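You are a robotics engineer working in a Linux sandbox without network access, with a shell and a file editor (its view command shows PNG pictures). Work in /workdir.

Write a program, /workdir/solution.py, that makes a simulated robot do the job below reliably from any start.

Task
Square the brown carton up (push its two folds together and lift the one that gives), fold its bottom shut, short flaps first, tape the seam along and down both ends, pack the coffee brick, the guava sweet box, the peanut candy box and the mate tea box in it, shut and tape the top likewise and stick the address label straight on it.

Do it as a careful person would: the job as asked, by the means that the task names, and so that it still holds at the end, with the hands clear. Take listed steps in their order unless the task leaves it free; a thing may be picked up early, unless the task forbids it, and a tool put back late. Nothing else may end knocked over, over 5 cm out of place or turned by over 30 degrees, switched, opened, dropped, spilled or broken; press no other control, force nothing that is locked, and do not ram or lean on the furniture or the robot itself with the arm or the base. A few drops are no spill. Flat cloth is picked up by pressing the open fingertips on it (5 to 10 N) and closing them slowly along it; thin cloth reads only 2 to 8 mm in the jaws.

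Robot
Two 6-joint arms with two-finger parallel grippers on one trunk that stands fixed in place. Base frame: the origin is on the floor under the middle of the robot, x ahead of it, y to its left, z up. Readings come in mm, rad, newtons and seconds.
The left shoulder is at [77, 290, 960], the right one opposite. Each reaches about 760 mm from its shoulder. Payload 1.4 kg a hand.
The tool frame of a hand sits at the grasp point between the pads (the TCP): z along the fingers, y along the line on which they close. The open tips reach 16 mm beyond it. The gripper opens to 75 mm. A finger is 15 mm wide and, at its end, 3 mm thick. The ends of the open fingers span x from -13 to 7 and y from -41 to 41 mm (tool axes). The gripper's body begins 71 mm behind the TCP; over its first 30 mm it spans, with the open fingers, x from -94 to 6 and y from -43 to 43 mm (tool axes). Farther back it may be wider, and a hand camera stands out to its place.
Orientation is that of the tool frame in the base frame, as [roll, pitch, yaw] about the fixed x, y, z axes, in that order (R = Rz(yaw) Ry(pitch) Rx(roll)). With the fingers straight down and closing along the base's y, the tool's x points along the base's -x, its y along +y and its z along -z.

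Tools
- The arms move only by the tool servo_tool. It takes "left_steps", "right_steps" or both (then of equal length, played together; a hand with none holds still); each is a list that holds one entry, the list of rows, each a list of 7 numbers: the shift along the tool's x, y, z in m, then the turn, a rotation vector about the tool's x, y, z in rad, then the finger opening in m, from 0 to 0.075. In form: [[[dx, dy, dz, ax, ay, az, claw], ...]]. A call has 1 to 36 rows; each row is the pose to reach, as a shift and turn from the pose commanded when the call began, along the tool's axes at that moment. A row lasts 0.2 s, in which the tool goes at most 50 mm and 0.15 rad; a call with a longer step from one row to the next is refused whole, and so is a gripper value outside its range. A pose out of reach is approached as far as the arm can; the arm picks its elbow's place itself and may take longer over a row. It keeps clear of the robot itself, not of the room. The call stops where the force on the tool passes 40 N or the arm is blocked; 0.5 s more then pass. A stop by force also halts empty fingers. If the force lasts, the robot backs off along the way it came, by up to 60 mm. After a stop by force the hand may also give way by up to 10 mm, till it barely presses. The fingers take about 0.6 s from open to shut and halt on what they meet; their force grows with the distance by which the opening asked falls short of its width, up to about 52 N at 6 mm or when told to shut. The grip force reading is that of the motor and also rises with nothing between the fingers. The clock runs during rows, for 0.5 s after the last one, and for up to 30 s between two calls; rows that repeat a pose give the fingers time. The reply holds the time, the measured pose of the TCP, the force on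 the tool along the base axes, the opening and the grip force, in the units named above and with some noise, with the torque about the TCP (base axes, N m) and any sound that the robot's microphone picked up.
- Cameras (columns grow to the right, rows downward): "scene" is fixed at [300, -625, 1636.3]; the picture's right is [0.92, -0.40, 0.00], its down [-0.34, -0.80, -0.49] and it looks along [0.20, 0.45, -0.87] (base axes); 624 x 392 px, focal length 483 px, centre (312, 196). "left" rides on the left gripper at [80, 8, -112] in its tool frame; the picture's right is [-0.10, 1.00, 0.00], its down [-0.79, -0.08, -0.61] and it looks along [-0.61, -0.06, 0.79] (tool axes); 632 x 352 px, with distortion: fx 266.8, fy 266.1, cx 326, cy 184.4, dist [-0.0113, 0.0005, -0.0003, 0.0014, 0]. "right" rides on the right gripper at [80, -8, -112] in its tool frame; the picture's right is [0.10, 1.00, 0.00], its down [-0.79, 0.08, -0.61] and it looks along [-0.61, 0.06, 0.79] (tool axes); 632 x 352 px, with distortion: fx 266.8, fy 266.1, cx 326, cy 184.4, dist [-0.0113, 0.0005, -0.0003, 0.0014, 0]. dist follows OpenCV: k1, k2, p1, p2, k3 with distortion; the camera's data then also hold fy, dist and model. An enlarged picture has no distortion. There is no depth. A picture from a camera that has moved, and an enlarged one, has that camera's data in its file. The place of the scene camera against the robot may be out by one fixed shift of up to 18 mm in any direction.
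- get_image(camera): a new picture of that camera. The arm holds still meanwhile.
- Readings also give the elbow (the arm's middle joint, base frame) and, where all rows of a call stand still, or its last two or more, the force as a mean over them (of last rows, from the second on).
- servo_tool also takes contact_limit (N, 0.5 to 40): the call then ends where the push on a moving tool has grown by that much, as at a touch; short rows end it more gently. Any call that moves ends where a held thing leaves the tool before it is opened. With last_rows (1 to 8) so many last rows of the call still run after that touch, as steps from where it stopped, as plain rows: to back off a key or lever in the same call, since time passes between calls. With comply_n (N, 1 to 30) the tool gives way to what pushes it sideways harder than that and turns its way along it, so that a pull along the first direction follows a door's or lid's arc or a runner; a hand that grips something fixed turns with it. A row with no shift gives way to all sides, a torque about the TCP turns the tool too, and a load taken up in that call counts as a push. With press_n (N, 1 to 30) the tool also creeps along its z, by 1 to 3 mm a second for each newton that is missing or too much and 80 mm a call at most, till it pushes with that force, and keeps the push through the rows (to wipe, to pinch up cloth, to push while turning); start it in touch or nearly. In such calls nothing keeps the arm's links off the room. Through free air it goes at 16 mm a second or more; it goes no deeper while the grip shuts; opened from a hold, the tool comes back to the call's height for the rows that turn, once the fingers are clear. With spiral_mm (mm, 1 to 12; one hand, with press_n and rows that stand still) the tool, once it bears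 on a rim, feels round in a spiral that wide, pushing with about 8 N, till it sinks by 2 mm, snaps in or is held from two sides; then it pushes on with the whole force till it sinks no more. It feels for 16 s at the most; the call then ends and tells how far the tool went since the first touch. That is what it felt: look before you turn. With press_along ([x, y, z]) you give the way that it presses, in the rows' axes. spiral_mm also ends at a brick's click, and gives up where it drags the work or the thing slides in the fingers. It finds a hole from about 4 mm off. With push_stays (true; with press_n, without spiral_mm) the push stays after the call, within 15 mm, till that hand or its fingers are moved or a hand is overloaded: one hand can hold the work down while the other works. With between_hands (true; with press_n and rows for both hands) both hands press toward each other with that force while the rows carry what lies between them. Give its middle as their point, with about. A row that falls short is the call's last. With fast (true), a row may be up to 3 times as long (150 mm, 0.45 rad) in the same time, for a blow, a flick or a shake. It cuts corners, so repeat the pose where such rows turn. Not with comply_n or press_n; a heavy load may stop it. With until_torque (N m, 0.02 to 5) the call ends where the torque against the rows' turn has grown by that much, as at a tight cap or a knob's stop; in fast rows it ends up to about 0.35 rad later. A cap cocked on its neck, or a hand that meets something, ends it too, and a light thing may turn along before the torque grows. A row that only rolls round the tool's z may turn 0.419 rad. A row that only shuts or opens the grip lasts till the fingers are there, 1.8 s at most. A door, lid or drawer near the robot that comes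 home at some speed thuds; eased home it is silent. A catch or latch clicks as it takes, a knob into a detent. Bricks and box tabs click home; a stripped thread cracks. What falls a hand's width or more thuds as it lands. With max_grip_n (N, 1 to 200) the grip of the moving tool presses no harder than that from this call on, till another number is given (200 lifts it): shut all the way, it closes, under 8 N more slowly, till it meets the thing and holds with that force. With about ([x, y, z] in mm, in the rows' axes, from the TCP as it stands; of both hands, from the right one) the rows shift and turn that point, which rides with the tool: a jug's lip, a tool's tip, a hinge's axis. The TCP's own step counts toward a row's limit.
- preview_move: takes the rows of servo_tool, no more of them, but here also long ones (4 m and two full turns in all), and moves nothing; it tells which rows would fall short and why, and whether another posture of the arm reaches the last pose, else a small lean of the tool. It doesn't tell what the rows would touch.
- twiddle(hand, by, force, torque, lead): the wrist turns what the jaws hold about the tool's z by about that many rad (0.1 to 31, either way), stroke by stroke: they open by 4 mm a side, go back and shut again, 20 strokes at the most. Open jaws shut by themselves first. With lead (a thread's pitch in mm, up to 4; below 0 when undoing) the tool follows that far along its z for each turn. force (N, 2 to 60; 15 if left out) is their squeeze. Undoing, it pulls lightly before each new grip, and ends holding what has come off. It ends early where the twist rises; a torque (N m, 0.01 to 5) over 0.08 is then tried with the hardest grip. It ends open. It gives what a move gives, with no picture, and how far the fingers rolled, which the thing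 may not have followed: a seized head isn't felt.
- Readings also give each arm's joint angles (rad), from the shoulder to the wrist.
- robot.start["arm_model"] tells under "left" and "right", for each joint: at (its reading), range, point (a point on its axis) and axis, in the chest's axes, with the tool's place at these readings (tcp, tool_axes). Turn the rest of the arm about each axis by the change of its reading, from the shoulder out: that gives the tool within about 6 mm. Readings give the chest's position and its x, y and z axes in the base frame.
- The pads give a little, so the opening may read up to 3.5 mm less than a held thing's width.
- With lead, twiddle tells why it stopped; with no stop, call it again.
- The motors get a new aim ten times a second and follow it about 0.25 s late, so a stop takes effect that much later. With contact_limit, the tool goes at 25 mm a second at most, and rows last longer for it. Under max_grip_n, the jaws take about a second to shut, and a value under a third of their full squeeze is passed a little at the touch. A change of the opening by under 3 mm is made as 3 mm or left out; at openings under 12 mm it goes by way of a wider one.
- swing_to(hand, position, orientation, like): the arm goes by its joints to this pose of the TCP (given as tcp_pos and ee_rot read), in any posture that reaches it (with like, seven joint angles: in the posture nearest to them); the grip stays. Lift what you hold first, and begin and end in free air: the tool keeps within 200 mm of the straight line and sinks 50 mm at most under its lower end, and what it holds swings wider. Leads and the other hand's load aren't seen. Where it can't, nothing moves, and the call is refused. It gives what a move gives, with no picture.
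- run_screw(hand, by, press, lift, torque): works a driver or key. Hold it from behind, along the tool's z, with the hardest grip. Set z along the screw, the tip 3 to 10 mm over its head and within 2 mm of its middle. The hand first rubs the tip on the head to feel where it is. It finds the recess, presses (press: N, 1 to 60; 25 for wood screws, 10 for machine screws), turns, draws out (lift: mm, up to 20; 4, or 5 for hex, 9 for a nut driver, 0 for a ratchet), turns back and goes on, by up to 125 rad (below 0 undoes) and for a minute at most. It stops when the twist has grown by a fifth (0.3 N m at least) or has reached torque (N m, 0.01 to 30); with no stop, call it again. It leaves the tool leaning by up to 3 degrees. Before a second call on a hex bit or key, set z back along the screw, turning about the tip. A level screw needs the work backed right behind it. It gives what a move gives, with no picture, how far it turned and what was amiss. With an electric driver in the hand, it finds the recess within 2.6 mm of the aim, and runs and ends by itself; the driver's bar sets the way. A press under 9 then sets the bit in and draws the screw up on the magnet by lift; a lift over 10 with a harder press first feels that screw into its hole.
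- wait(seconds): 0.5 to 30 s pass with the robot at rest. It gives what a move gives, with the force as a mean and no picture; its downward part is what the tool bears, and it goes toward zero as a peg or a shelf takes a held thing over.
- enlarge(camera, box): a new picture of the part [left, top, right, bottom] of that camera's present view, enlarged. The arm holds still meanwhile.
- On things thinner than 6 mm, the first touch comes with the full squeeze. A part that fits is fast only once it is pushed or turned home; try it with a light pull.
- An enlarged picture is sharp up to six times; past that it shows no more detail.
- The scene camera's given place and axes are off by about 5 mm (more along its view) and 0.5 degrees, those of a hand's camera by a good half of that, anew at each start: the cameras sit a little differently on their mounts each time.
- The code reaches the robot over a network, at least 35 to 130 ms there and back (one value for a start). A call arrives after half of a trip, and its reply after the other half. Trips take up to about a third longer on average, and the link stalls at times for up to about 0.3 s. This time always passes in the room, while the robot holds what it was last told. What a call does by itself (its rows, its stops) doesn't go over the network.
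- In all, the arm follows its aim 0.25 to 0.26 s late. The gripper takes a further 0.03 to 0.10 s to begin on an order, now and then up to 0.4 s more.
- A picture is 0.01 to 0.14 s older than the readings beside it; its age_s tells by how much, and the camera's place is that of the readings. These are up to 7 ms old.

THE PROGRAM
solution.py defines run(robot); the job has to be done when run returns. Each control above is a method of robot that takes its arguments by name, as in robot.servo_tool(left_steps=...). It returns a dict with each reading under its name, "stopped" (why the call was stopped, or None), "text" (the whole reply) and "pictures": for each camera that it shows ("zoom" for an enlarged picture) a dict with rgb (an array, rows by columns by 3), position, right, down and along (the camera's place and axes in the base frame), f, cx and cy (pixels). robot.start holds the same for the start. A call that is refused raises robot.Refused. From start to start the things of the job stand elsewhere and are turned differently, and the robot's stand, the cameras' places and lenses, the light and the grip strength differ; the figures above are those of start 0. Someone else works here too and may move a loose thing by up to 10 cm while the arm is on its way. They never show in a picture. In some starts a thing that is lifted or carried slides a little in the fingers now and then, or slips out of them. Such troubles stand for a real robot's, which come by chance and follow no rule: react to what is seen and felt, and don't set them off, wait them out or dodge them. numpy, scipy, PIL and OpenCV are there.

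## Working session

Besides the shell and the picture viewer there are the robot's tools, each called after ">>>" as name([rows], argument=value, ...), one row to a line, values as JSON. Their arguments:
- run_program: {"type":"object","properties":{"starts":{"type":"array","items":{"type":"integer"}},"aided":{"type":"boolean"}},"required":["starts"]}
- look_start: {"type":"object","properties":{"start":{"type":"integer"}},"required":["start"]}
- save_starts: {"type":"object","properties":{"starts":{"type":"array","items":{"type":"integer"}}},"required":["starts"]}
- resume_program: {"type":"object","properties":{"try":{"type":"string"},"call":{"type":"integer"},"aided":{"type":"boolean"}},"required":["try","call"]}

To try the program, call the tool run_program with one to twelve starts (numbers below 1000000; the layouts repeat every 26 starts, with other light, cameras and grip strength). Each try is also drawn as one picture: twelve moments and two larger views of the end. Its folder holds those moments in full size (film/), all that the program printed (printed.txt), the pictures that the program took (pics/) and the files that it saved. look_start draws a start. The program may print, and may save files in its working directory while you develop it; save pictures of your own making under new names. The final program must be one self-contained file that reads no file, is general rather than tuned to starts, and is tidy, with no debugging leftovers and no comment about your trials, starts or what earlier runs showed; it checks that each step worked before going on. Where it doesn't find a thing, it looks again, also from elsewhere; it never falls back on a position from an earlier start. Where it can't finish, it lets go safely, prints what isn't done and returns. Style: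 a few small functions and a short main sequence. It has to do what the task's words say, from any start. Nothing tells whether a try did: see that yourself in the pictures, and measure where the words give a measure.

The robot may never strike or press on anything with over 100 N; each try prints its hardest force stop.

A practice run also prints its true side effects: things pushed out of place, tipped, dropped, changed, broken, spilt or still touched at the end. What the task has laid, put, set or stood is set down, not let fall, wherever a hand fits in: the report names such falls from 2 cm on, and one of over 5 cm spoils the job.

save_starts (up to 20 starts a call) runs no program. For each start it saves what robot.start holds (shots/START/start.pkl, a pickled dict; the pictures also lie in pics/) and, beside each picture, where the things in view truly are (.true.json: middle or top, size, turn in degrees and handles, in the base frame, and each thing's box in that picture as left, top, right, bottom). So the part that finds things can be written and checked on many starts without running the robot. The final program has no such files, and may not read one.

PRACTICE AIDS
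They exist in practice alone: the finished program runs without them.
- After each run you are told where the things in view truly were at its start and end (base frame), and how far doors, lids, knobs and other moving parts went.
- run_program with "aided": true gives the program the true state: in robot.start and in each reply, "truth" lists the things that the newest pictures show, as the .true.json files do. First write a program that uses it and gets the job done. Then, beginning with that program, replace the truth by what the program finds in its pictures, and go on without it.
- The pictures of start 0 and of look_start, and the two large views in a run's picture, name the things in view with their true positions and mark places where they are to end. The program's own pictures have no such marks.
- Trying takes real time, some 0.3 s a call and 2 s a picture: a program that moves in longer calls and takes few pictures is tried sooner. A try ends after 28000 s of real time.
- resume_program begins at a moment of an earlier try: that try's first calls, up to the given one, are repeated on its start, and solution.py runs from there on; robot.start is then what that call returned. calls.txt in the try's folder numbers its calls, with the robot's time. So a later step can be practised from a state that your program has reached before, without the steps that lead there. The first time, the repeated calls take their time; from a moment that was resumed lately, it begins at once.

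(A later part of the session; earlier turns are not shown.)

```bash
cd /workdir && wc -l src/*.py && cat src/h_job.py src/n_label.py
```

```text
  130 src/a_geometry.py
   82 src/b_arm.py
   32 src/c_view.py
  166 src/d_rig.py
  143 src/e_calibrate.py
  159 src/f_things.py
  263 src/g_find.py
  162 src/h_job.py
  146 src/i_handle.py
  139 src/j_square.py
  219 src/k_flaps.py
  126 src/l_tape.py
  125 src/m_pack.py
   41 src/n_label.py
   34 src/z_main.py
 1967 total
# ---------------------------------------------------------------- the robot among the things

STAND = skin([block((-100, 135), (-450, 450), (700, 885))], 25)
SIGHT = unit(vec(-0.42, 0, 0.9))  # where a hand's camera sees best, in the tool's axes


class Missed(Trouble):
    """A grip or a push that failed, and may be tried again once the thing has been found anew."""

    def __init__(self, text, thing=None):
        super().__init__(text)
        self.thing = thing


class Job(Rig):
    """The rig, with what it knows of the things on the table."""

    def __init__(self, robot):
        super().__init__(robot)
        self.things, self.clutter, self.held = make_things(), np.zeros((0, 3)), {}
        self.carton, self.gun, self.label = (self.things[name] for name in ("carton", "tape gun", "label"))

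    def play(self, ways, jaws=None, hold=0, **options):
        done = super().play(ways, jaws, hold, **options)
        for hand, (thing, grip) in list(self.held.items()):
            thing.frame = self.read(hand) @ grip
            if hand in ways and not done and "left the tool" in self.now["text"]:
                self.let_go(hand)
                raise Missed(f"the {thing.name} slipped out of the fingers", thing)
        return done

    def hold(self, hand, thing):
        self.held[hand] = (thing, inv(self.read(hand)) @ thing.frame)
        self.weight[hand] = (thing.weight, at(inv(self.read(hand)), thing.middle()))

    def let_go(self, hand):
        self.held.pop(hand, None)
        self.weight[hand] = (0, TIP)

    def carrying(self, hand, frame):
        """The tool's pose for the held thing to lie in this frame."""
        return frame @ inv(self.held[hand][1])

    def body(self, hand, tool, jaw=None):
        """Points all over an arm and its load."""
        parts = arm_skin(hand, 5 * round((self.jaw[hand] if jaw is None else jaw) / 5))
        if hand in self.held:
            thing, grip = self.held[hand]
            parts = parts + [(6, skin(thing.parts(grip), 15))]
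        return np.vstack(arm_at(hand, tool, parts))

    def obstacles(self, *but):
        """All but these things and hands, for measuring gaps."""
        loads = [thing for thing, _ in self.held.values()]
        things = [thing for thing in self.things.values() if thing not in (*but, *loads) and thing.frame is not None]
        arms = [self.body(hand, self.read(hand)) for hand in SIDE if hand not in but]
        return cKDTree(np.vstack([STAND, self.clutter, *arms, *(skin(thing.parts()) for thing in things)]))

    def ease(self, hand, tools, obstacles, jaw=None, enough=10.0):
        """The least of the joints' room (degrees) and half the gap to obstacles (mm) at these poses."""
        least = min(enough, *(self.room(hand, tool) for tool in tools))
        return min(least, *(gap(self.body(hand, tool, jaw), obstacles) / 2 - 2 for tool in tools)) if least > 0 else least

    def raised(self, hand, tool, by):
        return self.leant(hand, pose(by * Z) @ tool)

    def route(self, hand, tool, jaw):
        """The stops of a way to a pose that is clear of things; only near its ends may it be as tight as they are."""
        obstacles, widest, start = self.obstacles(hand), max(self.jaw[hand], jaw or 0), self.goal[hand]

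        def clearance(place, opening):
            cloud = self.body(hand, place, opening)
            return min(gap(cloud, obstacles), cloud[:, 2].min() - TABLE + 5)

        def needed(place):
            return min(np.interp(apart(place, end)[0], (70, 130), (least, 22)) for end, least in ends)

        @lru_cache(maxsize=None)
        def leg(a, b):
            opening = self.jaw[hand] if a == 0 and b > 1 else widest
            return min(clearance(place, opening) - needed(place) for place in self.joint_way(hand, stops[a], stops[b], 2.5))

        ends = [(end, min(clearance(end, widest) - 3, 22)) for end in (start, tool)]
        stops = [start, tool, tip_at((330, 340 * SIDE[hand], 1050), aim(0, 35))]
        stops += [self.raised(hand, end @ pose(-back * Z), up) for end in (start, tool) for back, up in ((0, 70), (70, 30), (30, 160))]
        choices = [[()] + [(k,) for k in group if self.room(hand, stops[k]) > 2] for group in ((2,), (3, 4, 5), (6, 7, 8))]
        routes = [(0, *first, *middle, *last, 1) for middle, first, last in product(*choices)]
        routes.sort(key=lambda route: len(route) + max(stops[k][2, 3] for k in route) / 60)
        route = best(routes, lambda route: min(map(leg, route, route[1:])), 0)
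        return [stops[k] for k in route[1:]]

    def travel(self, hand, tool, jaw=None):
        """Goes to a pose through free air."""
        for _ in range(3):
            *stops, _ = self.route(hand, tool, jaw)
            if all(self.swing(hand, stop, jaw if k else None) for k, stop in enumerate(stops)):
                if self.swing(hand, tool, jaw, hold=2) and near_to(fk(hand, self.motors(hand)), self.sent[hand], 60, 15):
                    return
            self.forget(hand)
            self.go(hand, self.raised(hand, self.goal[hand], 40), speed=60)
        raise Trouble(f"the {hand} arm is stopped on its way")

    def park(self, *hands):
        for hand in hands:
            if apart(self.goal[hand], parked(hand))[0] > 20:
                self.travel(hand, parked(hand), 75)

    def watching(self, hand, thing, turn=0):
        """A pose from which a hand's camera has a good view of a thing."""
        s, middle, obstacles, screens = SIDE[hand], thing.middle(), self.obstacles(hand), self.obstacles(*SIDE, thing)
        distance = 210 + max(norm(part - middle).max() for part in thing.parts())
        sights = [-rot(Z, s * (way + turn)) @ rot(Y, -steep) @ X for way, steep in product((115, 135, 95, 155, 180), (50, 65, 80))]
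        clear = [sight for sight in sights if gap(middle - np.outer(range(45, 200, 8), sight), screens) > 12]
        tools = (tip_at(middle - distance * sight, axes(sight, rot(sight, spin) @ Z) @ axes(SIGHT, X).T, self.bracket[hand][:3, 3])
                 for sight, spin in product(clear or sights, range(0, 360, 30)))
        return best(tools, lambda tool: self.ease(hand, [tool], obstacles, 75, 15), 15)

    def glance(self, thing, hands=SIDE):
        """Finds a thing anew from where the cameras are."""
        views = [self.photo(hand) for hand in hands] + self.scene_photos(thing)
        return fit(thing, views, self.all_but(thing))

    def all_but(self, thing):
        return [other for other in self.things.values() if other is not thing]

    def scene_photos(self, thing):
        spots = self.overview.pixels(np.vstack([np.vstack(part) for part in thing.parts()]))
        size = self.overview.free.shape[::-1]
        low, high = np.clip([spots.min(0) - 35, spots.max(0) + 35], 0, size).astype(int).tolist()
        return [self.photo("scene", low + high)] if min(np.subtract(high, low)) > 60 else []

    def look(self, thing, hands=None):
        """Finds a thing anew, with the hands drawn back to see it; if need be from elsewhere, and all over the table."""
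        if not hands:
            hands = SIDE if thing is self.carton else ["left" if thing.frame[1, 3] > -150 else "right"]
            self.park(*(hand for hand in SIDE if hand not in hands))
        for turn in (0, 30, -30, 15, -15, 0):
            expected = thing.frame
            for hand in hands:
                self.travel(hand, self.watching(hand, thing, turn), 75)
            found = self.glance(thing, hands)
            if found and apart(expected, thing.frame)[0] < 60:
                thing.upset = False
                return
            if not found and turn < 0:
                views, thing.upset = [self.photo(camera) for camera in self.mount], True
                discover(thing, likely_spots(thing, views, []), views, self.all_but(thing))
        raise Trouble(f"the {thing.name} can't be found")


def gap(points, obstacles):
    return min(obstacles.query(points, distance_upper_bound=40)[0].min(), 40)


def best(choices, score, enough=np.inf):
    """The first choice whose score is enough, or else the one with the highest."""
    scored = []
    for choice in choices:
        scored.append((score(choice), choice))
        if scored[-1][0] >= enough:
            break
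    return max(scored, key=lambda pair: pair[0])[1]
# ---------------------------------------------------------------- the label

LABEL_GRIP = tip_at((-33, 0, 0), aim(0, 68, 90))


def label_place(carton):
    """On the near long flap, lengthwise."""
    return carton.frame @ flat(0, -34, 54, 0)


def dab(job, place, x):
    tool = tip_at(at(place, (x, 0, 0)), aim(10))
    job.go("right", [pose(max(0, 15 - job.read("right")[2, 3] + tool[2, 3]) * Z) @ job.read("right"), pose(12 * Z) @ tool], speed=70)
    job.go("right", loaded("right", tool, -7 * Z), speed=30)


def stick_label(job):
    label, place = job.label, label_place(job.carton)
    along = label.frame[:3, 0]
    take(job, "left", label, LABEL_GRIP, 36, (-5, 5), way_in=-45 * (label.frame @ LABEL_GRIP)[:3, 2])
    job.shift("left", 30 * Z - 60 * along, speed=40)
    tool = job.carrying("left", pose(5 * Z) @ place)
    job.travel("left", pose(60 * Z) @ tool)
    job.go("left", pose(25 * Z) @ tool, speed=50)
    job.settle("left")
    job.go("left", tool, speed=40)
    job.travel("right", tip_at(at(place, (32, 0, 60)), aim(10)), 30)
    dab(job, place, 32)
    job.let_go("left")
    job.grip("left", 16)
    job.go("left", pose(5 * Z - 30 * place[:3, 0]) @ tool, speed=30)
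    job.go("left", pose(30 * Z - 70 * place[:3, 0]) @ tool)
    job.park("left")
    for x in (10, -15, -38):
        dab(job, place, x)
    job.shift("right", 70 * Z)
    label.frame = place


def label_carton(job):
    persist(job, job.label, lambda: near_to(job.label.frame, label_place(job.carton), 25, 10), lambda: stick_label(job))
```

```bash
cd /workdir && cat src/i_handle.py src/m_pack.py src/z_main.py
```

```text
# ---------------------------------------------------------------- taking and putting

ASKEW = 10  # degrees by which a grip may lean and still hold
HANDLE = vec(-50, -17, 27)  # where the gun is gripped: mostly ahead to move it, reversed to tape with it
AHEAD, REVERSED = pose(HANDLE, aim(0, 36)), pose(HANDLE, aim(180, -15))


def persist(job, thing, done, act, tries=4):
    """Acts, and looks at what came of it, till the thing is as it should be."""
    for _ in range(tries):
        if done():
            return
        try:
            act()
        except Missed as miss:
            recover(job, miss, thing)
        job.look(thing)
    if not done():
        raise Trouble(f"the {thing.name} didn't come right in {tries} tries")


def recover(job, miss, but=None):
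    print(f"Once more, as {miss}.")
    withdraw(job)
    if miss.thing:
        miss.thing.upset = True
        if miss.thing is not but:
            job.look(miss.thing)


def withdraw(job):
    """Opens the hands and draws them back."""
    for hand in (hand for hand in SIDE if not near_to(job.goal[hand], parked(hand), 20, 10)):
        job.let_go(hand)
        job.go(hand, job.read(hand), min(job.width(hand) + 16, 75), hold=3)
        job.go(hand, job.raised(hand, job.goal[hand] @ pose(-35 * Z), 45), speed=80)


def take(job, hand, thing, grip, jaw, widths, squeeze=200, way_in=55 * Z):
    """Takes a loose thing by a grip that is given in its frame; the fingers have to halt between two widths."""
    first = thing.frame
    for _ in range(3):
        seen = thing.frame
        job.travel(hand, job.leant(hand, pose(way_in) @ seen @ grip, 3), jaw)
        if not job.glance(thing, [hand]) or not near_to(first, thing.frame, 30, 12):
            raise Missed(f"the {thing.name} is no longer where it was", thing)
        if near_to(seen, thing.frame, 12, 8):
            break
    tool = job.leant(hand, thing.frame @ grip, 4, ASKEW)
    job.go(hand, job.leant(hand, pose(0.7 * way_in) @ tool, 3), speed=60)
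    job.settle(hand)
    there = job.go(hand, tool, contact_limit=12) and near_to(job.read(hand), tool, 16, 10)
    if not there or not widths[0] < job.grip(hand, 0, max_grip_n=squeeze) < widths[1]:
        raise Missed(f"the fingers didn't get hold of the {thing.name}", thing)
    off = inv(job.read(hand)) @ thing.frame @ grip
    thing.frame = job.read(hand) @ pose(off[:3, 3] * (1, 0, 1), spun(rotvec(off) * Y)) @ inv(grip)
    job.hold(hand, thing)


def put_down(job, hand, frame, jaw, above=30):
    tool = job.carrying(hand, frame)
    job.travel(hand, pose(above * Z) @ tool)
    job.settle(hand)
    job.go(hand, pose(4 * Z) @ tool, speed=60)
    job.let_go(hand)
    job.go(hand, tool, speed=20)
    job.grip(hand, jaw)
    job.go(hand, job.raised(hand, tool, 60) if tool[2, 2] < -0.5 else tool @ pose(-90 * Z))


def nearest_corner(job, name):
    """The least x and y of a thing."""
    return job.things[name].corners().min(0)[:2]


def room_at_gun(job, frame, grip, up=30):
    return min(job.room("right", pose(z * Z) @ frame @ grip) for z in (0, up))


def on_edge(gun):
    return abs(gun.lie[2, 2]) < 0.5


def handle(gun):
    """The spot to grip; on its back, the gun's steel plate is in the way of the usual one."""
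    return at(gun.lie, HANDLE - (27 if gun.lie[2, 2] < -0.5 else 0) * X)


def take_gun(job, grip, up):
    thickness = 52 if on_edge(job.gun) else 23
    take(job, "right", job.gun, grip, min(thickness + 37, 75), (thickness - 7, thickness + 7))
    job.go("right", job.leant("right", pose(up * Z) @ job.goal["right"], 2, ASKEW), speed=90)


def draw_gun_near(job):
    """Drags the gun by a slanting grip from where it can't be lifted."""
    grips = [job.gun.frame @ pose(handle(job.gun) + 8 * Z, aim(toward)) for toward in (0, 180)]
    tool = best((job.leant("right", grip, 4) for grip in grips), lambda tool: job.room("right", tool), 4)
    job.travel("right", job.raised("right", tool, 60), 70)
    job.go("right", tool, speed=50)
    job.grip("right", 0, max_grip_n=20)
    pull = 80 * unit((shoulder("right") - tool[:3, 3]) * (1, 0.5, 0))
    pull[0] = max(pull[0], nearest_corner(job, "tray")[0] + 60 - job.gun.frame[0, 3])  # well on the table
    job.shift("right", pull, speed=60)
    job.grip("right", 70)
    job.go("right", job.raised("right", job.goal["right"], 60))


def carry_gun(job, places):
    """Sets the gun in the first of some places that one grip allows, or else draws it near."""
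    def room(how):
        return min(room_at_gun(job, frame, how[1]) for frame in (job.gun.frame, how[0]))

    spot, aims = handle(job.gun), ((0, 16), (0, 26), (0, 36), (0, 44), (180, -15), (180, 5), (180, 22))
    if on_edge(job.gun):
        spot, aims = at(job.gun.lie, ROLL) + 42 * Z, product((0, 180), (0, 20, -20))
    grips = [pose(spot, aim(*how)) for how in aims]
    place, grip = best(list(product(places, grips)), room, 3)
    if room((place, grip)) < 0:
        draw_gun_near(job)
    else:
        take_gun(job, grip, 30)
        put_down(job, "right", place, 60 if place[2, 2] > 0.9 else 75)


def right_gun(job):
    """Sees to it that the gun lies cap up; after a fall it is rolled back, by a quarter turn at a time."""
    gun = job.gun

    def act():
        way = -1 if gun.lie[2, 1] > 0.5 else 1
        rolled = gun.resting(rot(X, 71 * way) @ gun.lie[:3, :3] @ rot(Z, -13)) @ inv(gun.lie)
        carry_gun(job, [flat(520, -570, TABLE + 2, yaw - 90 * way) @ rolled for yaw in (-30, -10, -50, 10, -70)])
        gun.upset = True

    persist(job, gun, lambda: gun.lie[2, 2] > 0.5, act, 12)


def move_gun(job, place):
    """Sets the gun in a place; by stages, if the wrist can't turn it so far at once."""
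    def act():
        right_gun(job)
        stages = [blend(job.gun.frame, place, share) for share in (1, 0.7, 0.4, 0.2)]
        carry_gun(job, [pose(place[:3, 3], stage) for stage in stages] + stages)

    persist(job, job.gun, lambda: near_to(job.gun.frame @ job.gun.lie, place, 16, 8), act, 12)
# ---------------------------------------------------------------- packing

PITCH = 12  # of the hand in the carton, which lifts its camera over the flap
SLOTS = [vec(x, y, -47) for y in (40, -24) for x in (44, -44)]  # on the carton's floor


def box_grip(good, end, pitch):
    """Fingers on a box's long sides, the camera over one end."""
    return flat(0, 0, good.height(), 90 - 90 * end) @ tip_at((-14, 0, -16), aim(180, -pitch))


def grip_for(job, hand, good, frames, obstacles, least, leans=(0, 6, ASKEW)):
    """The most upright grip with which a hand has room at a box in these frames; None if there is none."""
    pitches = (12, 4, 20, -4) if hand == "right" else (0, 12, -12, 24, -24, -36)
    for lean, pitch, end in product(leans, pitches, (1, -1)):
        tools = (job.leant(hand, pose(up * Z) @ frame @ box_grip(good, end, pitch), 4, most)
                 for up, most in ((0, lean), (45, 20)) for frame in frames)
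        if all(job.ease(hand, [tool], obstacles, 65) > least for tool in tools):
            return end, pitch


def take_box(job, hand, good, how):
    take(job, hand, good, box_grip(good, *how), 72, (28, 58), squeeze=12)
    good.floor = TRAY_FLOOR
    job.go(hand, job.leant(hand, pose(50 * Z) @ job.goal[hand], 3), speed=100)


def free_places(job, good):
    """Places for a box on the tray's floor or on the table, those nearest to the right shoulder first."""
    tray = job.things["tray"]
    others, outline = job.obstacles(*SIDE, good, tray), np.vstack(good.solids[0])
    spots = sorted(product(range(300, 481, 20), range(-120, 141, 20)), key=lambda spot: norm(spot - shoulder("right")[:2]))
    for (x, y), yaw in product(spots, (135, 90, 0)):
        corners = np.abs(at(inv(tray.frame) @ flat(x, y, TABLE, yaw), outline))[:, :2] - (100, 85)
        on_tray, beside = corners.max() < -8, corners.min(0).max() > 14 and x > nearest_corner(job, "tray")[0] + 5
        place = flat(x, y, TABLE + 4 * on_tray, yaw)
        if (on_tray or beside) and gap(skin(good.parts(place)), others) > 18:
            yield place


def bring_near(job, good, least):
    """The left hand sets a box where the right one can take it. Tells whether there was such a place."""
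    obstacles = job.obstacles(*SIDE, good, job.things["tray"])
    if not grip_for(job, "left", good, [good.frame], obstacles, least):
        return False
    for (lean, room), place in product(((2, 7), (6, 5), (6, 3)), free_places(job, good)):
        if grip_for(job, "right", good, [place], obstacles, room, [lean]):
            for turned in (place, place @ flat(0, 0, 0, 180)):
                if how := grip_for(job, "left", good, [good.frame, turned], obstacles, least):
                    job.park("right")
                    take_box(job, "left", good, how)
                    put_down(job, "left", turned, job.width("left") + 17, above=45)
                    job.look(good)
                    return True
    return False


def inside(carton, good):
    return all(np.abs(at(inv(carton.frame), good.middle())) < (85, 62, 35))


def open_slots(packed):
    """Where a box can lie among those in the carton: in the free slots, or else on a flat box that fills one."""
    free, filled = [], []
    for slot in SLOTS:
        there = [points - slot for points in packed if (np.abs(points - slot)[:, :2] < (33, 20)).all(1).any()]
        if not there:
            free.append(slot)
        elif len(there) == 1 and norm(there[0].mean(0)[:2]) < 18 and there[0][:, 2].max() < 45:
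            filled.append(slot + np.ptp(there[0][:, 2]) * Z)
    return free + filled or SLOTS


def put_in(job, good, how, slot):
    carton, home, floor = job.carton, good.frame, TABLE + 54 + slot[2]
    job.park("left")
    take_box(job, "right", good, how)
    off = at(job.held["right"][1] @ box_grip(good, *how), TIP) - TIP
    lean = rot(X, np.interp(slot[1], (-24, 40), (-4, 12)))  # keeps the hand off the long walls
    tool = carton.frame @ pose(slot, lean) @ box_grip(good, np.sign(slot[0]), PITCH) @ pose(-off[0] * X)
    tool = pose((floor + 2 - good.parts(tool @ job.held["right"][1])[0][..., 2].min()) * Z) @ tool
    inward = -carton.frame[:3, :3] @ (slot * (0.5, 0.5, 0))
    way = [job.raised("right", pose(share * inward) @ tool, TABLE + up - floor) for share, up in ((1, 202), (1, 160), (0, 112))]
    way.append(pose(45 * Z) @ tool)
    job.travel("right", way[0])
    job.go("right", way[1:], speed=100)
    job.settle("right")
    job.go("right", tool, contact_limit=10)
    if job.read("right")[2, 3] > tool[2, 3] + 12:
        job.go("right", way[::-1], speed=100)
        put_down(job, "right", home, 72, above=50)
        raise Missed(f"the {good.name} came down on something", good)
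    job.let_go("right")
    job.grip("right", job.width("right") + 10)
    job.go("right", way[::-1], speed=100)
    good.frame, good.floor = carton.frame @ pose(slot), floor
    if not job.glance(good, ["right"]):
        job.look(good)


def pack(job):
    """Packs the goods in the order asked; one that no hand can get at waits till the others have made room."""
    waiting, packed, carton, misses = [job.things[name] for name in GOODS], [], job.carton, 0
    for _ in range(20):
        for good in [good for good in waiting if inside(carton, good)]:
            packed.append(at(inv(carton.frame), skin(good.parts())))
            waiting.remove(job.things.pop(good.name))
        if not waiting:
            return
        reposition(job, FOLD_YAW)
        for least, good in product((3, 1, 0), waiting):
            try:
                if how := grip_for(job, "right", good, [good.frame], job.obstacles(*SIDE, good, job.things["tray"]), least):
                    slots = open_slots(packed)
                    put_in(job, good, how, slots[misses // 3 % len(slots)])
                    job.look(carton, ["right"])
                    misses = 0
                elif not bring_near(job, good, least):
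                    continue
            except Missed as miss:
                recover(job, miss)
                job.look(carton, ["right"])
                misses += 1
            break
    raise Trouble("not all of the goods are in the carton")
# ---------------------------------------------------------------- the job

def get_ready(job):
    views = survey(job)
    points = calibrate(job, views)
    if not find_things(job, views) and not find_things(job, survey(job, aside=50)):
        raise Trouble("some things can't be found: " + ", ".join(name for name, thing in job.things.items() if not thing.seen))
    job.overview, job.clutter, job.gun_home = views[0], clutter(job, points), job.gun.frame


def shut_bottom(job):
    set_upright(job)
    fold_flaps(job)


def put_gun_back(job):
    move_gun(job, job.gun_home)


STEPS = (("find the things", get_ready), ("square the carton up", square_up), ("fold its bottom shut", shut_bottom),
         ("tape its bottom", tape), ("turn it over", turn_over), ("pack the goods", pack), ("fold its top shut", fold_flaps),
         ("tape its top", tape), ("stick the label on", label_carton), ("put the tape gun back", put_gun_back))


def run(robot):
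    job = Job(robot)
    for number, (_, step) in enumerate(STEPS):
        try:
            step(job)
        except Trouble as trouble:
            print(f"Stopped, as {trouble}. Not done:", ", ".join(words for words, _ in STEPS[number:]))
            withdraw(job)
            break
    job.park(*SIDE)
```

```bash
cd /workdir && cat src/k_flaps.py src/b_arm.py
```

```text
# ---------------------------------------------------------------- standing the carton up, and folding its flaps

FOLD_YAW, TAPE_YAW = -88, -48


def station(job, yaw):
    """Where the carton stands to be worked on: in line with the tray, and clear of it and of the feeder."""
    edge = min(nearest_corner(job, name)[1] for name in ("tray", "feeder"))
    half = np.abs(rot(Z, yaw)[1]) @ (103.5, 78.5, 0)
    x = 430 if yaw == TAPE_YAW else np.clip(job.things["tray"].frame[0, 3] - 20, 420, 445)
    return x, min(-216, edge - half - 20), yaw


def edge_grip(along, slant, turn, out=62):
    """A pinch on a flap, in its frame; with no slant the fingers point at the hinge."""
    z = rot(Y, -slant) @ -Z
    return pose((along, -BOARD / 2, out), axes(z, np.cross(turn * Y, z)))


def pinch(job, hand, way, jaw=32):
    job.travel(hand, way[0], jaw)
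    job.settle(hand)
    job.go(hand, way[1:], speed=60)
    if not 1.2 < job.grip(hand, 0, max_grip_n=200) < 8:
        raise Missed("the fingers didn't get hold of a flap")


def rest_angle(most):
    """Where a flap comes to rest that has been folded so far."""
    return 0.575 * most - 6.9


def stand_up(job):
    """Lifts the lying carton by its uppermost flap, and sets it down with its open end up."""
    carton, obstacles, end = job.carton, job.obstacles(*SIDE, job.carton), vec(*station(job, FOLD_YAW))
    start, flap = vec(*carton.frame[:2, 3], carton.yaw()), carton.flap("far")
    frames = [carton.placed(*(end + pitch / 80 * (start - end)), pitch, 14) for pitch in (76, 60, 40, 20, 0)]

    def way(how):
        along, slant, dip = how
        tool = flap @ edge_grip(along, slant, -1)
        first = pose(tool[:3, 3], rot(carton.frame[:3, 0], -dip) @ tool[:3, :3])
        return [pose(flap[:3, :3] @ (20, -12, 45)) @ first, first] + [frame @ inv(carton.frame) @ tool for frame in frames]

    tools = way(best(list(product((40, 20, 60), (-60, -50, -70), (12, 18))), lambda how: job.ease("left", way(how), obstacles, 30), 8))
    job.park("right")
    pinch(job, "left", tools[:2])
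    job.hold("left", carton)
    job.go("left", tools[2:], speed=100, spin=30)
    job.shift("left", -15 * Z, speed=40)
    job.let_go("left")
    job.grip("left", 25)
    job.go("left", job.raised("left", job.goal["left"], 50), speed=70)
    carton.frame = carton.placed(*end)


def crease(job, wall):
    """Folds a short flap halfway by a pinch. So creased, it keeps the walls square."""
    carton, obstacles = job.carton, job.obstacles(*SIDE, job.carton)
    others = cKDTree(skin([part for part in carton.parts()[0:3] + carton.parts()[6:9]], 6))
    first = carton.angles[wall]

    def way(how, angles=(0, 0.5, 1)):
        return [carton.flap(wall, first + share * (52 - first)) @ edge_grip(*how[1:]) for share in angles]

    def ease(how):
        least = job.ease(how[0], way(how), obstacles, 5)
        return min(least, gap(job.body(how[0], way(how)[-1], 5), others) * 1.5) if least > 3 else least

    how = best(list(product(("right", "left"), (-25, 25, -10, 10), (15, -15, 30, -30), (1, -1))), ease, 10)
    hand, tools = how[0], way(how, np.linspace(0, 1, 6))
    job.park(other(hand))
    pinch(job, hand, [job.raised(hand, tools[0], 48), tools[0]])
    job.go(hand, tools[1:] + tools[4:1:-1], speed=60, spin=30)
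    job.grip(hand, 20)
    job.go(hand, job.raised(hand, tools[2] @ pose(-15 * Z), 40), speed=80)
    carton.angles[wall] = rest_angle(52)


def other(hand):
    return "left" if hand == "right" else "right"


def fold_short_flaps(job, most):
    """Pushes both short flaps in at once, so that the light carton stays in its place."""
    carton = job.carton

    def tool(hand, angle, off=7):
        toward = np.interp(angle, (20, 85), (10, 6) if hand == "left" else (165, 178)) + carton.yaw()
        spot = at(carton.flap(hand, angle), (0, -off, np.interp(angle, (60, 100), (52, 46))))
        return tip_at(spot, aim(toward, np.interp(angle, (20, 90, 140), (45, 40, 34))))

    reposition(job, FOLD_YAW)
    first, angles = carton.angles, np.linspace(carton.folded("left", "right") + 5, most, 12)
    for hand in ("right", "left"):
        job.travel(hand, job.raised(hand, tool(hand, first[hand], 26), 50), 0)
    job.move({hand: tool(hand, first[hand], 22) for hand in SIDE})
    ahead = {hand: first[hand] + (first[hand] - first[other(hand)]) / 2 for hand in SIDE}  # so pressed, it holds against the other
    job.move({hand: [tool(hand, max(angle, ahead[hand])) for angle in angles] for hand in SIDE}, speed=60, hold=1)
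    job.move({hand: [tool(hand, angle) for angle in np.linspace(most, 70, 5)] + [job.raised(hand, tool(hand, 70), 75)] for hand in SIDE}, speed=80)
    carton.angles.update(left=rest_angle(most - 8), right=rest_angle(most - 8))


def by_its_end(carton, wall, angle, out=0):
    """The left hand's pinch on the left end of a long flap."""
    k = 1 if wall == "far" else -1
    return carton.flap(wall, angle) @ edge_grip(k * (86 + out), -k * 75, -k, 56 + out / 4)


def fold_long_flap(job, wall, then_to=None):
    """Rolls a long flap in by its end, while the right hand keeps the short ones down till it covers them."""
    carton = job.carton
    first = carton.angles[wall]
    palm = carton.frame @ tip_at((-44, -18 if wall == "far" else 18, 49), aim(180, 45, 180), (-5, 0, 16))
    obstacles = job.obstacles(*SIDE, carton)
    most = best(range(96, 71, -3), lambda angle: job.ease("left", [by_its_end(carton, wall, angle)], obstacles, 5), 1.5)
    pinch(job, "left", [by_its_end(carton, wall, first, 45), by_its_end(carton, wall, first)], 36)
    if carton.folded("left", "right") < 80:
        job.travel("right", pose(95 * Z) @ palm, 0)
        job.go("right", palm, speed=60)
        job.go("left", [by_its_end(carton, wall, angle) for angle in np.linspace(first, 31, 4)], spin=30)
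        job.go("right", [pose(100 * Z) @ palm, job.raised("right", pose(140 * carton.frame[:3, 0]) @ palm, 70)], speed=90)
        first = 31
    job.go("left", [by_its_end(carton, wall, angle) for angle in (*np.linspace(first, most, 7), *np.linspace(most, 42, 4))], spin=30)
    carton.angles.update({wall: 40, "left": 87, "right": 87})
    if then_to is not None:
        slide(job, then_to)
    job.grip("left", 25)
    job.go("left", by_its_end(carton, wall, 42, 45))


def slide(job, place):
    """Slides the carton to a place by the flap that the left hand holds."""
    grip = inv(job.carton.frame) @ job.goal["left"]
    job.go("left", [blend(job.carton.frame, place, share) @ grip for share in (0.25, 0.5, 0.75, 1)], speed=60, spin=25)
    job.carton.frame = place


def reposition(job, yaw):
    """Sees to it that the standing carton is at its station."""
    carton, place = job.carton, job.carton.placed(*station(job, yaw))

    def act():
        way, aimed = [by_its_end(carton, "near", carton.angles["near"], out) for out in (45, 0)], place
        if carton.folded("left") <= 13:  # no room at the end: the pinch comes from above, where the flap gives way
            ways = ([carton.flap(wall) @ edge_grip(k * along, -k * slant, -k, out) for out in (110, 62)]
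                    for (wall, k), along, slant in product((("far", 1), ("near", -1)), (40, 60), (60, 50)))
            obstacles = job.obstacles(*SIDE, carton)
            way = best(ways, lambda way: job.ease("left", [*way, place @ inv(carton.frame) @ way[0]], obstacles, 36), 5)
            aimed = pose(np.clip(place[0, 3] - carton.frame[0, 3], -10, 10) * X) @ place
        away = aimed @ inv(carton.frame) @ way[0]
        pinch(job, "left", way, 36)
        slide(job, aimed)
        job.grip("left", 25)
        job.go("left", away)

    persist(job, carton, lambda: near_to(carton.frame, place, 18, 7), act)


def set_upright(job):
    persist(job, job.carton, job.carton.stands, lambda: stand_up(job))


def fold_flaps(job):
    """Folds the short flaps, then the long ones, which stay ajar till they are held for the tape."""
    carton, empty = job.carton, job.carton.other_end < 45
    for wall in ("right", "left") if empty else ():
        persist(job, carton, lambda: carton.folded(wall) > 13, lambda: crease(job, wall))
    persist(job, carton, lambda: carton.folded("left", "right") > 52, lambda: fold_short_flaps(job, 142 if empty else 130))
    reposition(job, FOLD_YAW)
    persist(job, carton, lambda: carton.folded("far") > 27, lambda: fold_long_flap(job, "far"))
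    place = carton.placed(*station(job, TAPE_YAW))
    persist(job, carton, lambda: carton.folded("near") > 27, lambda: fold_long_flap(job, "near", place))
    reposition(job, TAPE_YAW)


def end_pushes(axis, pitch, push=0.0, off=0.0, share=1.0):
    """Both hands at the carton's end walls: the left turns it with open fingertips, the right is the pivot."""
    hows = {"left": (27 + pitch, 10, 0), "right": vec(60, 68, 205) + share * vec(-15, -23, -25)}
    tools = {}
    for hand, (swung, slant, roll) in hows.items():
        s = SIDE[hand]
        clear = rot(Z, min(0, -56 - heading(axis[:3, 0])) * (hand == "left"))  # of the robot's trunk
        turn = clear @ rot(X, swung) @ rot(Y, s * slant) @ axes(s * X, -Z) @ rot(Z, roll)
        tools[hand] = loaded(hand, axis @ tip_at(-s * (103.5 + off) * X, turn), s * push * axis[:3, 0])
    return tools


def together(rows):
    return {hand: [row[hand] for row in rows] for hand in SIDE}


def tip_over(job):
    """Lays the carton on its side, its taped end away from the robot."""
    carton, (x, y, yaw) = job.carton, station(job, FOLD_YAW + 3)

    def axis(frame):
        return flat(*at(frame, (0, -33, 1.5)), heading(frame[:3, 0]))

    def on_the_way(pitch, up):
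        return axis(carton.placed(x, y, yaw, pitch, up))

    start = axis(carton.frame)
    for hand, tool in end_pushes(start, 0, off=24, share=0).items():
        job.travel(hand, tool @ pose(-10 * Z), 54 if hand == "left" else 0)
    job.move(end_pushes(start, 0, off=18, share=0))
    job.move(end_pushes(start, 0, 13, share=0), speed=30)
    job.move(together([end_pushes(blend(start, on_the_way(0, 0), share), 0, 13, share=share) for share in (0.25, 0.5, 0.75, 1)]), speed=80, spin=30)
    job.move(together([end_pushes(on_the_way(pitch, 16), pitch, 13) for pitch in range(0, -91, -10)]), speed=70, spin=30)
    job.move(together([end_pushes(on_the_way(-90, -2), -90, 13), end_pushes(on_the_way(-90, 0), -90, off=25)]), speed=40)
    job.move(end_pushes(on_the_way(-90, 60), -90, off=30))
    carton.angles.update(dict.fromkeys(WALLS, 0.0), corner=90.0)
    carton.other_end, carton.solids = 90.0, []
    carton.frame = carton.placed(x, y, yaw, 90)


def turn_over(job):
    persist(job, job.carton, lambda: job.carton.other_end > 45, lambda: tip_over(job))
    set_upright(job)
# ---------------------------------------------------------------- the arms

SIDE = {"left": 1.0, "right": -1.0}
LOWEST = vec(-2.57, -1.52, 0.36, -1.52, 0.05, -2.04)
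HIGHEST = vec(3.0, 2.04, 3.04, 1.52, 3.09, 2.04)
UPPER, FORE, STRAIGHT = 264, np.hypot(245, 60), np.arctan2(60, 245)
WRIST = vec(-44, 0, -166.3)
STIFFNESS = vec(330, 300, 300, 15.5, 14, 9.5)  # N m per rad
FRICTION = np.radians([0.05, 0.25, 0.25, 0.9, 0.9, 0.9])  # how far each joint stays behind its aim
GIVE = np.radians([0.06, 0.06, 0.02, 0.45, 0.65, 0.5])  # per N m, beyond what the motors read


def shoulder(hand):
    return vec(60, 300 * SIDE[hand], 960)


def links(hand, joints):
    """The frames of the six joints and of the tool."""
    s, q = SIDE[hand], np.degrees(joints)
    frames = [pose(shoulder(hand), rot(Z, -s * q[0]))]
    for place, turn in (((20, 0, 0), rot(Y, q[1])), ((0, 0, 264), rot(Y, q[2] - 90)),
                        ((245, 0, 60), rot(Y, q[3] - 90)), ((0, 0, -74), rot(X, s * (q[4] - 90))),
                        ((0, 0, 0), rot(Z, s * q[5])), (WRIST, DOWN)):
        frames.append(frames[-1] @ pose(place, turn))
    return frames


def fk(hand, joints):
    return links(hand, joints)[-1]


def ik(hand, tool):
    """The joint angles for a tool pose, elbow up; a pose that is too far gives a stretched arm."""
    s, wrist = SIDE[hand], at(tool, WRIST) - shoulder(hand)
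    turn = rot(Z, -heading(wrist)) @ tool[:3, :3] @ DOWN
    pitch = np.arctan2(turn[0, 2], turn[2, 2])
    out, up = norm(wrist[:2]) - 20 + 74 * np.sin(pitch), wrist[2] + 74 * np.cos(pitch)
    bend = np.arccos(np.clip((out ** 2 + up ** 2 - UPPER ** 2 - FORE ** 2) / (2 * UPPER * FORE), -1, 1))
    lift = np.arctan2(out, up) - np.arctan2(FORE * np.sin(bend), UPPER + FORE * np.cos(bend))
    elbow = bend + STRAIGHT
    return vec(-s * np.radians(heading(wrist)), lift, elbow, pitch - lift - elbow + np.pi,
               np.pi / 2 - s * np.arcsin(np.clip(turn[1, 2], -1, 1)), s * np.arctan2(turn[1, 0], turn[1, 1]))


def jacobian(hand, joints, point):
    """How far a point that rides with the tool shifts with each joint."""
    s, frames = SIDE[hand], links(hand, joints)
    return np.column_stack([np.cross(frame[:3, :3] @ axis, point - frame[:3, 3])
                            for frame, axis in zip(frames, (-s * Z, Y, Y, Y, s * X, s * Z))])


def sag(hand, joints):
    """How far the hand's weight bends the joints unseen."""
    return -0.009 * GIVE * jacobian(hand, joints, at(fk(hand, joints), (-30, 0, -100)))[2]


def loaded(hand, tool, force, point=TIP):
    """The pose to ask for so that the soft arm, with its tool held at a pose, pushes with this force."""
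    joints = ik(hand, tool)
    return fk(hand, joints + jacobian(hand, joints, at(tool, point)).T @ force / 1000 / STIFFNESS)


def arm_solids(hand, jaw):
    """The arm's solids, each with the number of the link that carries it."""
    side = 8 * SIDE[hand]
    fingers = [np.vstack([block((back, 6), sorted((k * jaw / 2, k * (jaw / 2 + thick))), (z,))
                          for z, back, thick in ((-58, -72, 21), (16, -5, 3.5))]) for k in (-1, 1)]
    tool = fingers + [block((-94, 6), (-44, 44), (-101, -66)), drum(-44, 0, 36, (-200, -101)),
                      block((6, 92), (side - 14, side + 14), (-128, -102))]
    return [(6, solid) for solid in tool] + [
        (3, block((-38, 38), (-38, 38), (-74, 35))), (3, at(pose((0, 0, -74), rot(Y, 90)), drum(0, 0, 30, (30, 90)))),
        (2, block((-40, 250), (-34, 34), (21, 89))), (1, block((-55, 55), (-55, 55), (0, 300)))]


@lru_cache(maxsize=None)
def arm_skin(hand, jaw):
    return [(link, skin([solid], 10 if link > 2 else 20)) for link, solid in arm_solids(hand, jaw)]


def arm_at(hand, tool, parts):
    frames = links(hand, ik(hand, tool))
    return [at(frames[link], part) for link, part in parts]
```

```bash
cd /workdir && cat src/d_rig.py dev/runner.py; grep -n "def aim" -A8 src/a_geometry.py; grep -n "def tip_at" -A5 src/a_geometry.py
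```

```text
# ---------------------------------------------------------------- moving

class Rig:
    """Moves the arms and takes pictures. Its poses are true ones: the joints' errors are taken out."""

    def __init__(self, robot):
        self.robot, self.now, self.heard = robot, robot.start, []
        self.zero, self.lead, self.trim = ({hand: np.zeros(6) for hand in SIDE} for _ in range(3))
        self.base = {hand: np.zeros(3) for hand in SIDE}
        self.mount = {camera: np.eye(4) for camera in (*SIDE, "scene")}
        self.table_tone = {camera: np.zeros(3) for camera in self.mount}
        self.jaw = {hand: self.width(hand) for hand in SIDE}
        self.weight = {hand: (0, TIP) for hand in SIDE}  # of what the hand carries, and where in its frame
        self.sent, self.aimed, self.goal, self.adrift = {}, {}, {}, set()
        for hand in SIDE:
            self.forget(hand)
        self.bracket = {hand: inv(self.sent[hand]) @ View(robot.start["pictures"][hand], hand).frame for hand in SIDE}

    def call(self, name, **args):
        reply = getattr(self.robot, name)(**args)
        if "time_s" in reply:
            self.now = reply
            self.heard += reply.get("heard", "").replace(",", " ").split()
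        return reply

    def motors(self, hand):
        turn = Rotation.from_euler("xyz", self.now[hand + "_ee_rot"]).as_matrix()
        return ik(hand, pose(self.now[hand + "_tcp_pos"], turn))

    def tool_at(self, hand, motors):
        return pose(self.base[hand]) @ fk(hand, motors + self.zero[hand] + sag(hand, motors))

    def motors_for(self, hand, tool):
        motors = ik(hand, pose(-self.base[hand]) @ tool) - self.zero[hand]
        return motors - sag(hand, motors)

    def read(self, hand):
        return self.tool_at(hand, self.motors(hand))

    def force(self, hand):
        return np.array(self.now.get(hand + "_mean force", self.now[hand + "_wrist_force"]), float)

    def width(self, hand):
        return self.now[hand + "_grip_width"]

    def forget(self, hand):
        """Takes the arm's present place for its aim, as the robot does after a stop."""
        self.aimed[hand], self.goal[hand] = self.motors(hand), self.read(hand)
        self.sent[hand] = fk(hand, self.aimed[hand])
        self.lead[hand], self.trim[hand] = np.zeros(6), np.zeros(6)
        self.adrift.add(hand)

    def anchor(self, hand):
        """Sends the last pose as an absolute one, so that the rows, which are relative, start from a known one."""
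        tool = self.sent[hand]
        with suppress(self.robot.Refused):
            if self.call("swing_to", hand=hand, position=list(tool[:3, 3]), like=list(self.now[hand + "_joint angles"]),
                         orientation=list(Rotation.from_matrix(tool[:3, :3]).as_euler("xyz")))["stopped"]:
                self.forget(hand)
            else:
                self.adrift.discard(hand)

    def room(self, hand, tool):
        """How many degrees the joint nearest to its end has left at this pose; 2 mm of reach count as a degree."""
        joints = self.motors_for(hand, tool)
        bend = joints[2] - STRAIGHT
        spare = (UPPER + FORE) * (1 - np.cos(bend / 2)) if bend > 0.01 else -apart(self.tool_at(hand, joints), tool)[0]
        return min(np.degrees(np.delete(np.minimum(joints - LOWEST, HIGHEST - joints), 2)).min(),
                   np.degrees(HIGHEST[2] - joints[2]), spare / 2 - 0.5)

    def leant(self, hand, tool, room=8.0, most=68):
        """The pose, leant away from the shoulder about its fingertips as little as it takes to reach it."""
        tip = at(tool, TIP)
        tools = (tip_at(tip, rot(np.cross(tip - shoulder(hand), Z), lean) @ tool[:3, :3]) for lean in range(0, most + 1, 2))
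        return best(tools, lambda other: self.room(hand, other), room)

    def drive(self, hand, tool):
        """The pose to send for a true one; each joint is led by its friction in the way that it goes."""
        weight, middle = self.weight[hand]
        joints = np.clip(self.motors_for(hand, loaded(hand, tool, weight * Z, middle)) + self.trim[hand], LOWEST, HIGHEST)
        self.lead[hand] = np.clip(self.lead[hand] + 3 * (joints - self.aimed[hand]), -FRICTION, FRICTION)
        self.aimed[hand] = joints
        return fk(hand, np.clip(joints + self.lead[hand], LOWEST, HIGHEST))

    def play(self, ways, jaws=None, hold=0, **options):
        """Sends a row for each pose in the hands' ways. Tells whether all of them were done."""
        for hand in self.adrift & set(ways):
            self.anchor(hand)
        jaws = {hand: float(np.clip((jaws or {}).get(hand, self.jaw[hand]), 0, 75)) for hand in ways}
        rows = [{hand: self.sent[hand] for hand in ways}]
        for tools in zip(*ways.values()):
            last, row = rows[-1], {hand: self.drive(hand, tool) for hand, tool in zip(ways, tools)}
            count = int(max(max(apart(last[hand], row[hand]) / vec(48, 8.3)) for hand in ways)) + 1
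            rows += [{hand: blend(last[hand], row[hand], (i + 1) / count) for hand in ways} for i in range(count)]
        rows += rows[-1:] * hold
        self.jaw.update(jaws)
        for first in range(1, len(rows), 36):
            part, steps = rows[first:first + 36], {}
            for hand in ways:
                shifts = [inv(self.sent[hand]) @ row[hand] for row in part]
                steps[hand + "_steps"] = [[[*(t[:3, 3] / 1000), *rotvec(t), jaws[hand] / 1000] for t in shifts]]
            reply = self.call("servo_tool", **steps, **options)
            self.sent.update(part[-1])
            if reply["stopped"] or "out of reach" in reply["text"]:
                for hand in SIDE:
                    self.forget(hand)
                return False
        self.goal.update({hand: way[-1] for hand, way in ways.items()})
        return True

    def move(self, ways, speed=150.0, spin=40.0, **options):
        """Straight moves through each hand's waypoints, both hands in step."""
        ways = {hand: [self.goal[hand], *np.reshape(way, (-1, 4, 4))] for hand, way in ways.items()}
        rows = {hand: [] for hand in ways}
        for k in range(1, min(len(way) for way in ways.values())):
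            seconds = max(max(apart(way[k - 1], way[k]) / vec(speed, spin)) for way in ways.values())
            count = int(seconds / 0.2 + 0.9) or 1
            for hand, way in ways.items():
                rows[hand] += [blend(way[k - 1], way[k], (i + 1) / count) for i in range(count)]
        return self.play(rows, **options)

    def go(self, hand, way, jaw=None, **options):
        return self.move({hand: way}, jaws=None if jaw is None else {hand: jaw}, **options)

    def shift(self, hand, by, **options):
        return self.go(hand, pose(by) @ self.goal[hand], **options)

    def grip(self, hand, jaw, **options):
        """Shuts or opens the fingers; gives the opening that they come to."""
        self.go(hand, self.goal[hand], jaw, hold=1, **options)
        return self.width(hand)

    def joint_way(self, hand, start, end, per_row=1):
        """The poses that follow a start on the straight way of the joints."""
        ends = self.motors_for(hand, start), self.motors_for(hand, end)
        way = [fk(hand, motors) for motors in np.linspace(*ends, 9)]
        count = int(8 * per_row * max(max(apart(a, b) / vec(44, 7.5)) for a, b in zip(way, way[1:]))) + 2
        return [self.tool_at(hand, motors) for motors in np.linspace(*ends, count)[1:-1]] + [end]

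    def swing(self, hand, tool, jaw=None, **options):
        self.trim[hand] = np.zeros(6)
        return self.play({hand: self.joint_way(hand, self.goal[hand], tool)}, None if jaw is None else {hand: jaw}, **options)

    def settle(self, hand, point=TIP):
        """In free air, takes out what a point of the tool is still off its goal."""
        for _ in range(2):
            if norm(at(self.read(hand), point) - at(self.goal[hand], point)) > 3.5:
                lacking = 0.8 * (self.motors_for(hand, self.goal[hand]) - self.motors(hand))
                self.trim[hand] += lacking
                self.aimed[hand] += 0.7 * lacking
                self.play({hand: [self.goal[hand]]}, hold=1)

    def photo(self, camera, box=None):
        reply = self.call("enlarge", camera=camera, box=box) if box else self.call("get_image", camera=camera)
        view = View(next(iter(reply["pictures"].values())), camera)
        view.told, view.table_tone = view.frame, self.table_tone[camera]
        if camera in SIDE:
            view.joints = ik(camera, view.told @ inv(self.bracket[camera]))
        view.frame = self.camera_pose(view)
        view.hide([part for hand in SIDE for part in arm_at(hand, self.read(hand), arm_solids(hand, self.width(hand)))])
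        return view

    def camera_pose(self, view):
        if view.camera not in SIDE:
            return view.told @ self.mount["scene"]
        return self.tool_at(view.camera, view.joints) @ self.bracket[view.camera] @ self.mount[view.camera]
import sys; sys.path.insert(0,'/workdir/dev')
from shim import *
OPT.update(truth=False,gun=False)
def run(robot): runner(robot, range(0,10))
98:def aim(toward, tilt=0.0, roll=0.0):
99-    """Fingers down, then tilted so that they point toward a heading, and rolled about themselves."""
100-    return rot(Z, toward) @ rot(Y, -tilt) @ DOWN @ rot(Z, roll)
101-
102-
103-def tip_at(place, turn, tip=TIP):
104-    return pose(np.asarray(place, float) - turn[:3, :3] @ tip, turn)
105-
106-
103:def tip_at(place, turn, tip=TIP):
104-    return pose(np.asarray(place, float) - turn[:3, :3] @ tip, turn)
105-
106-
107-def prism(outline, zs):
108-    """A convex solid, as two rings of corners."""
```

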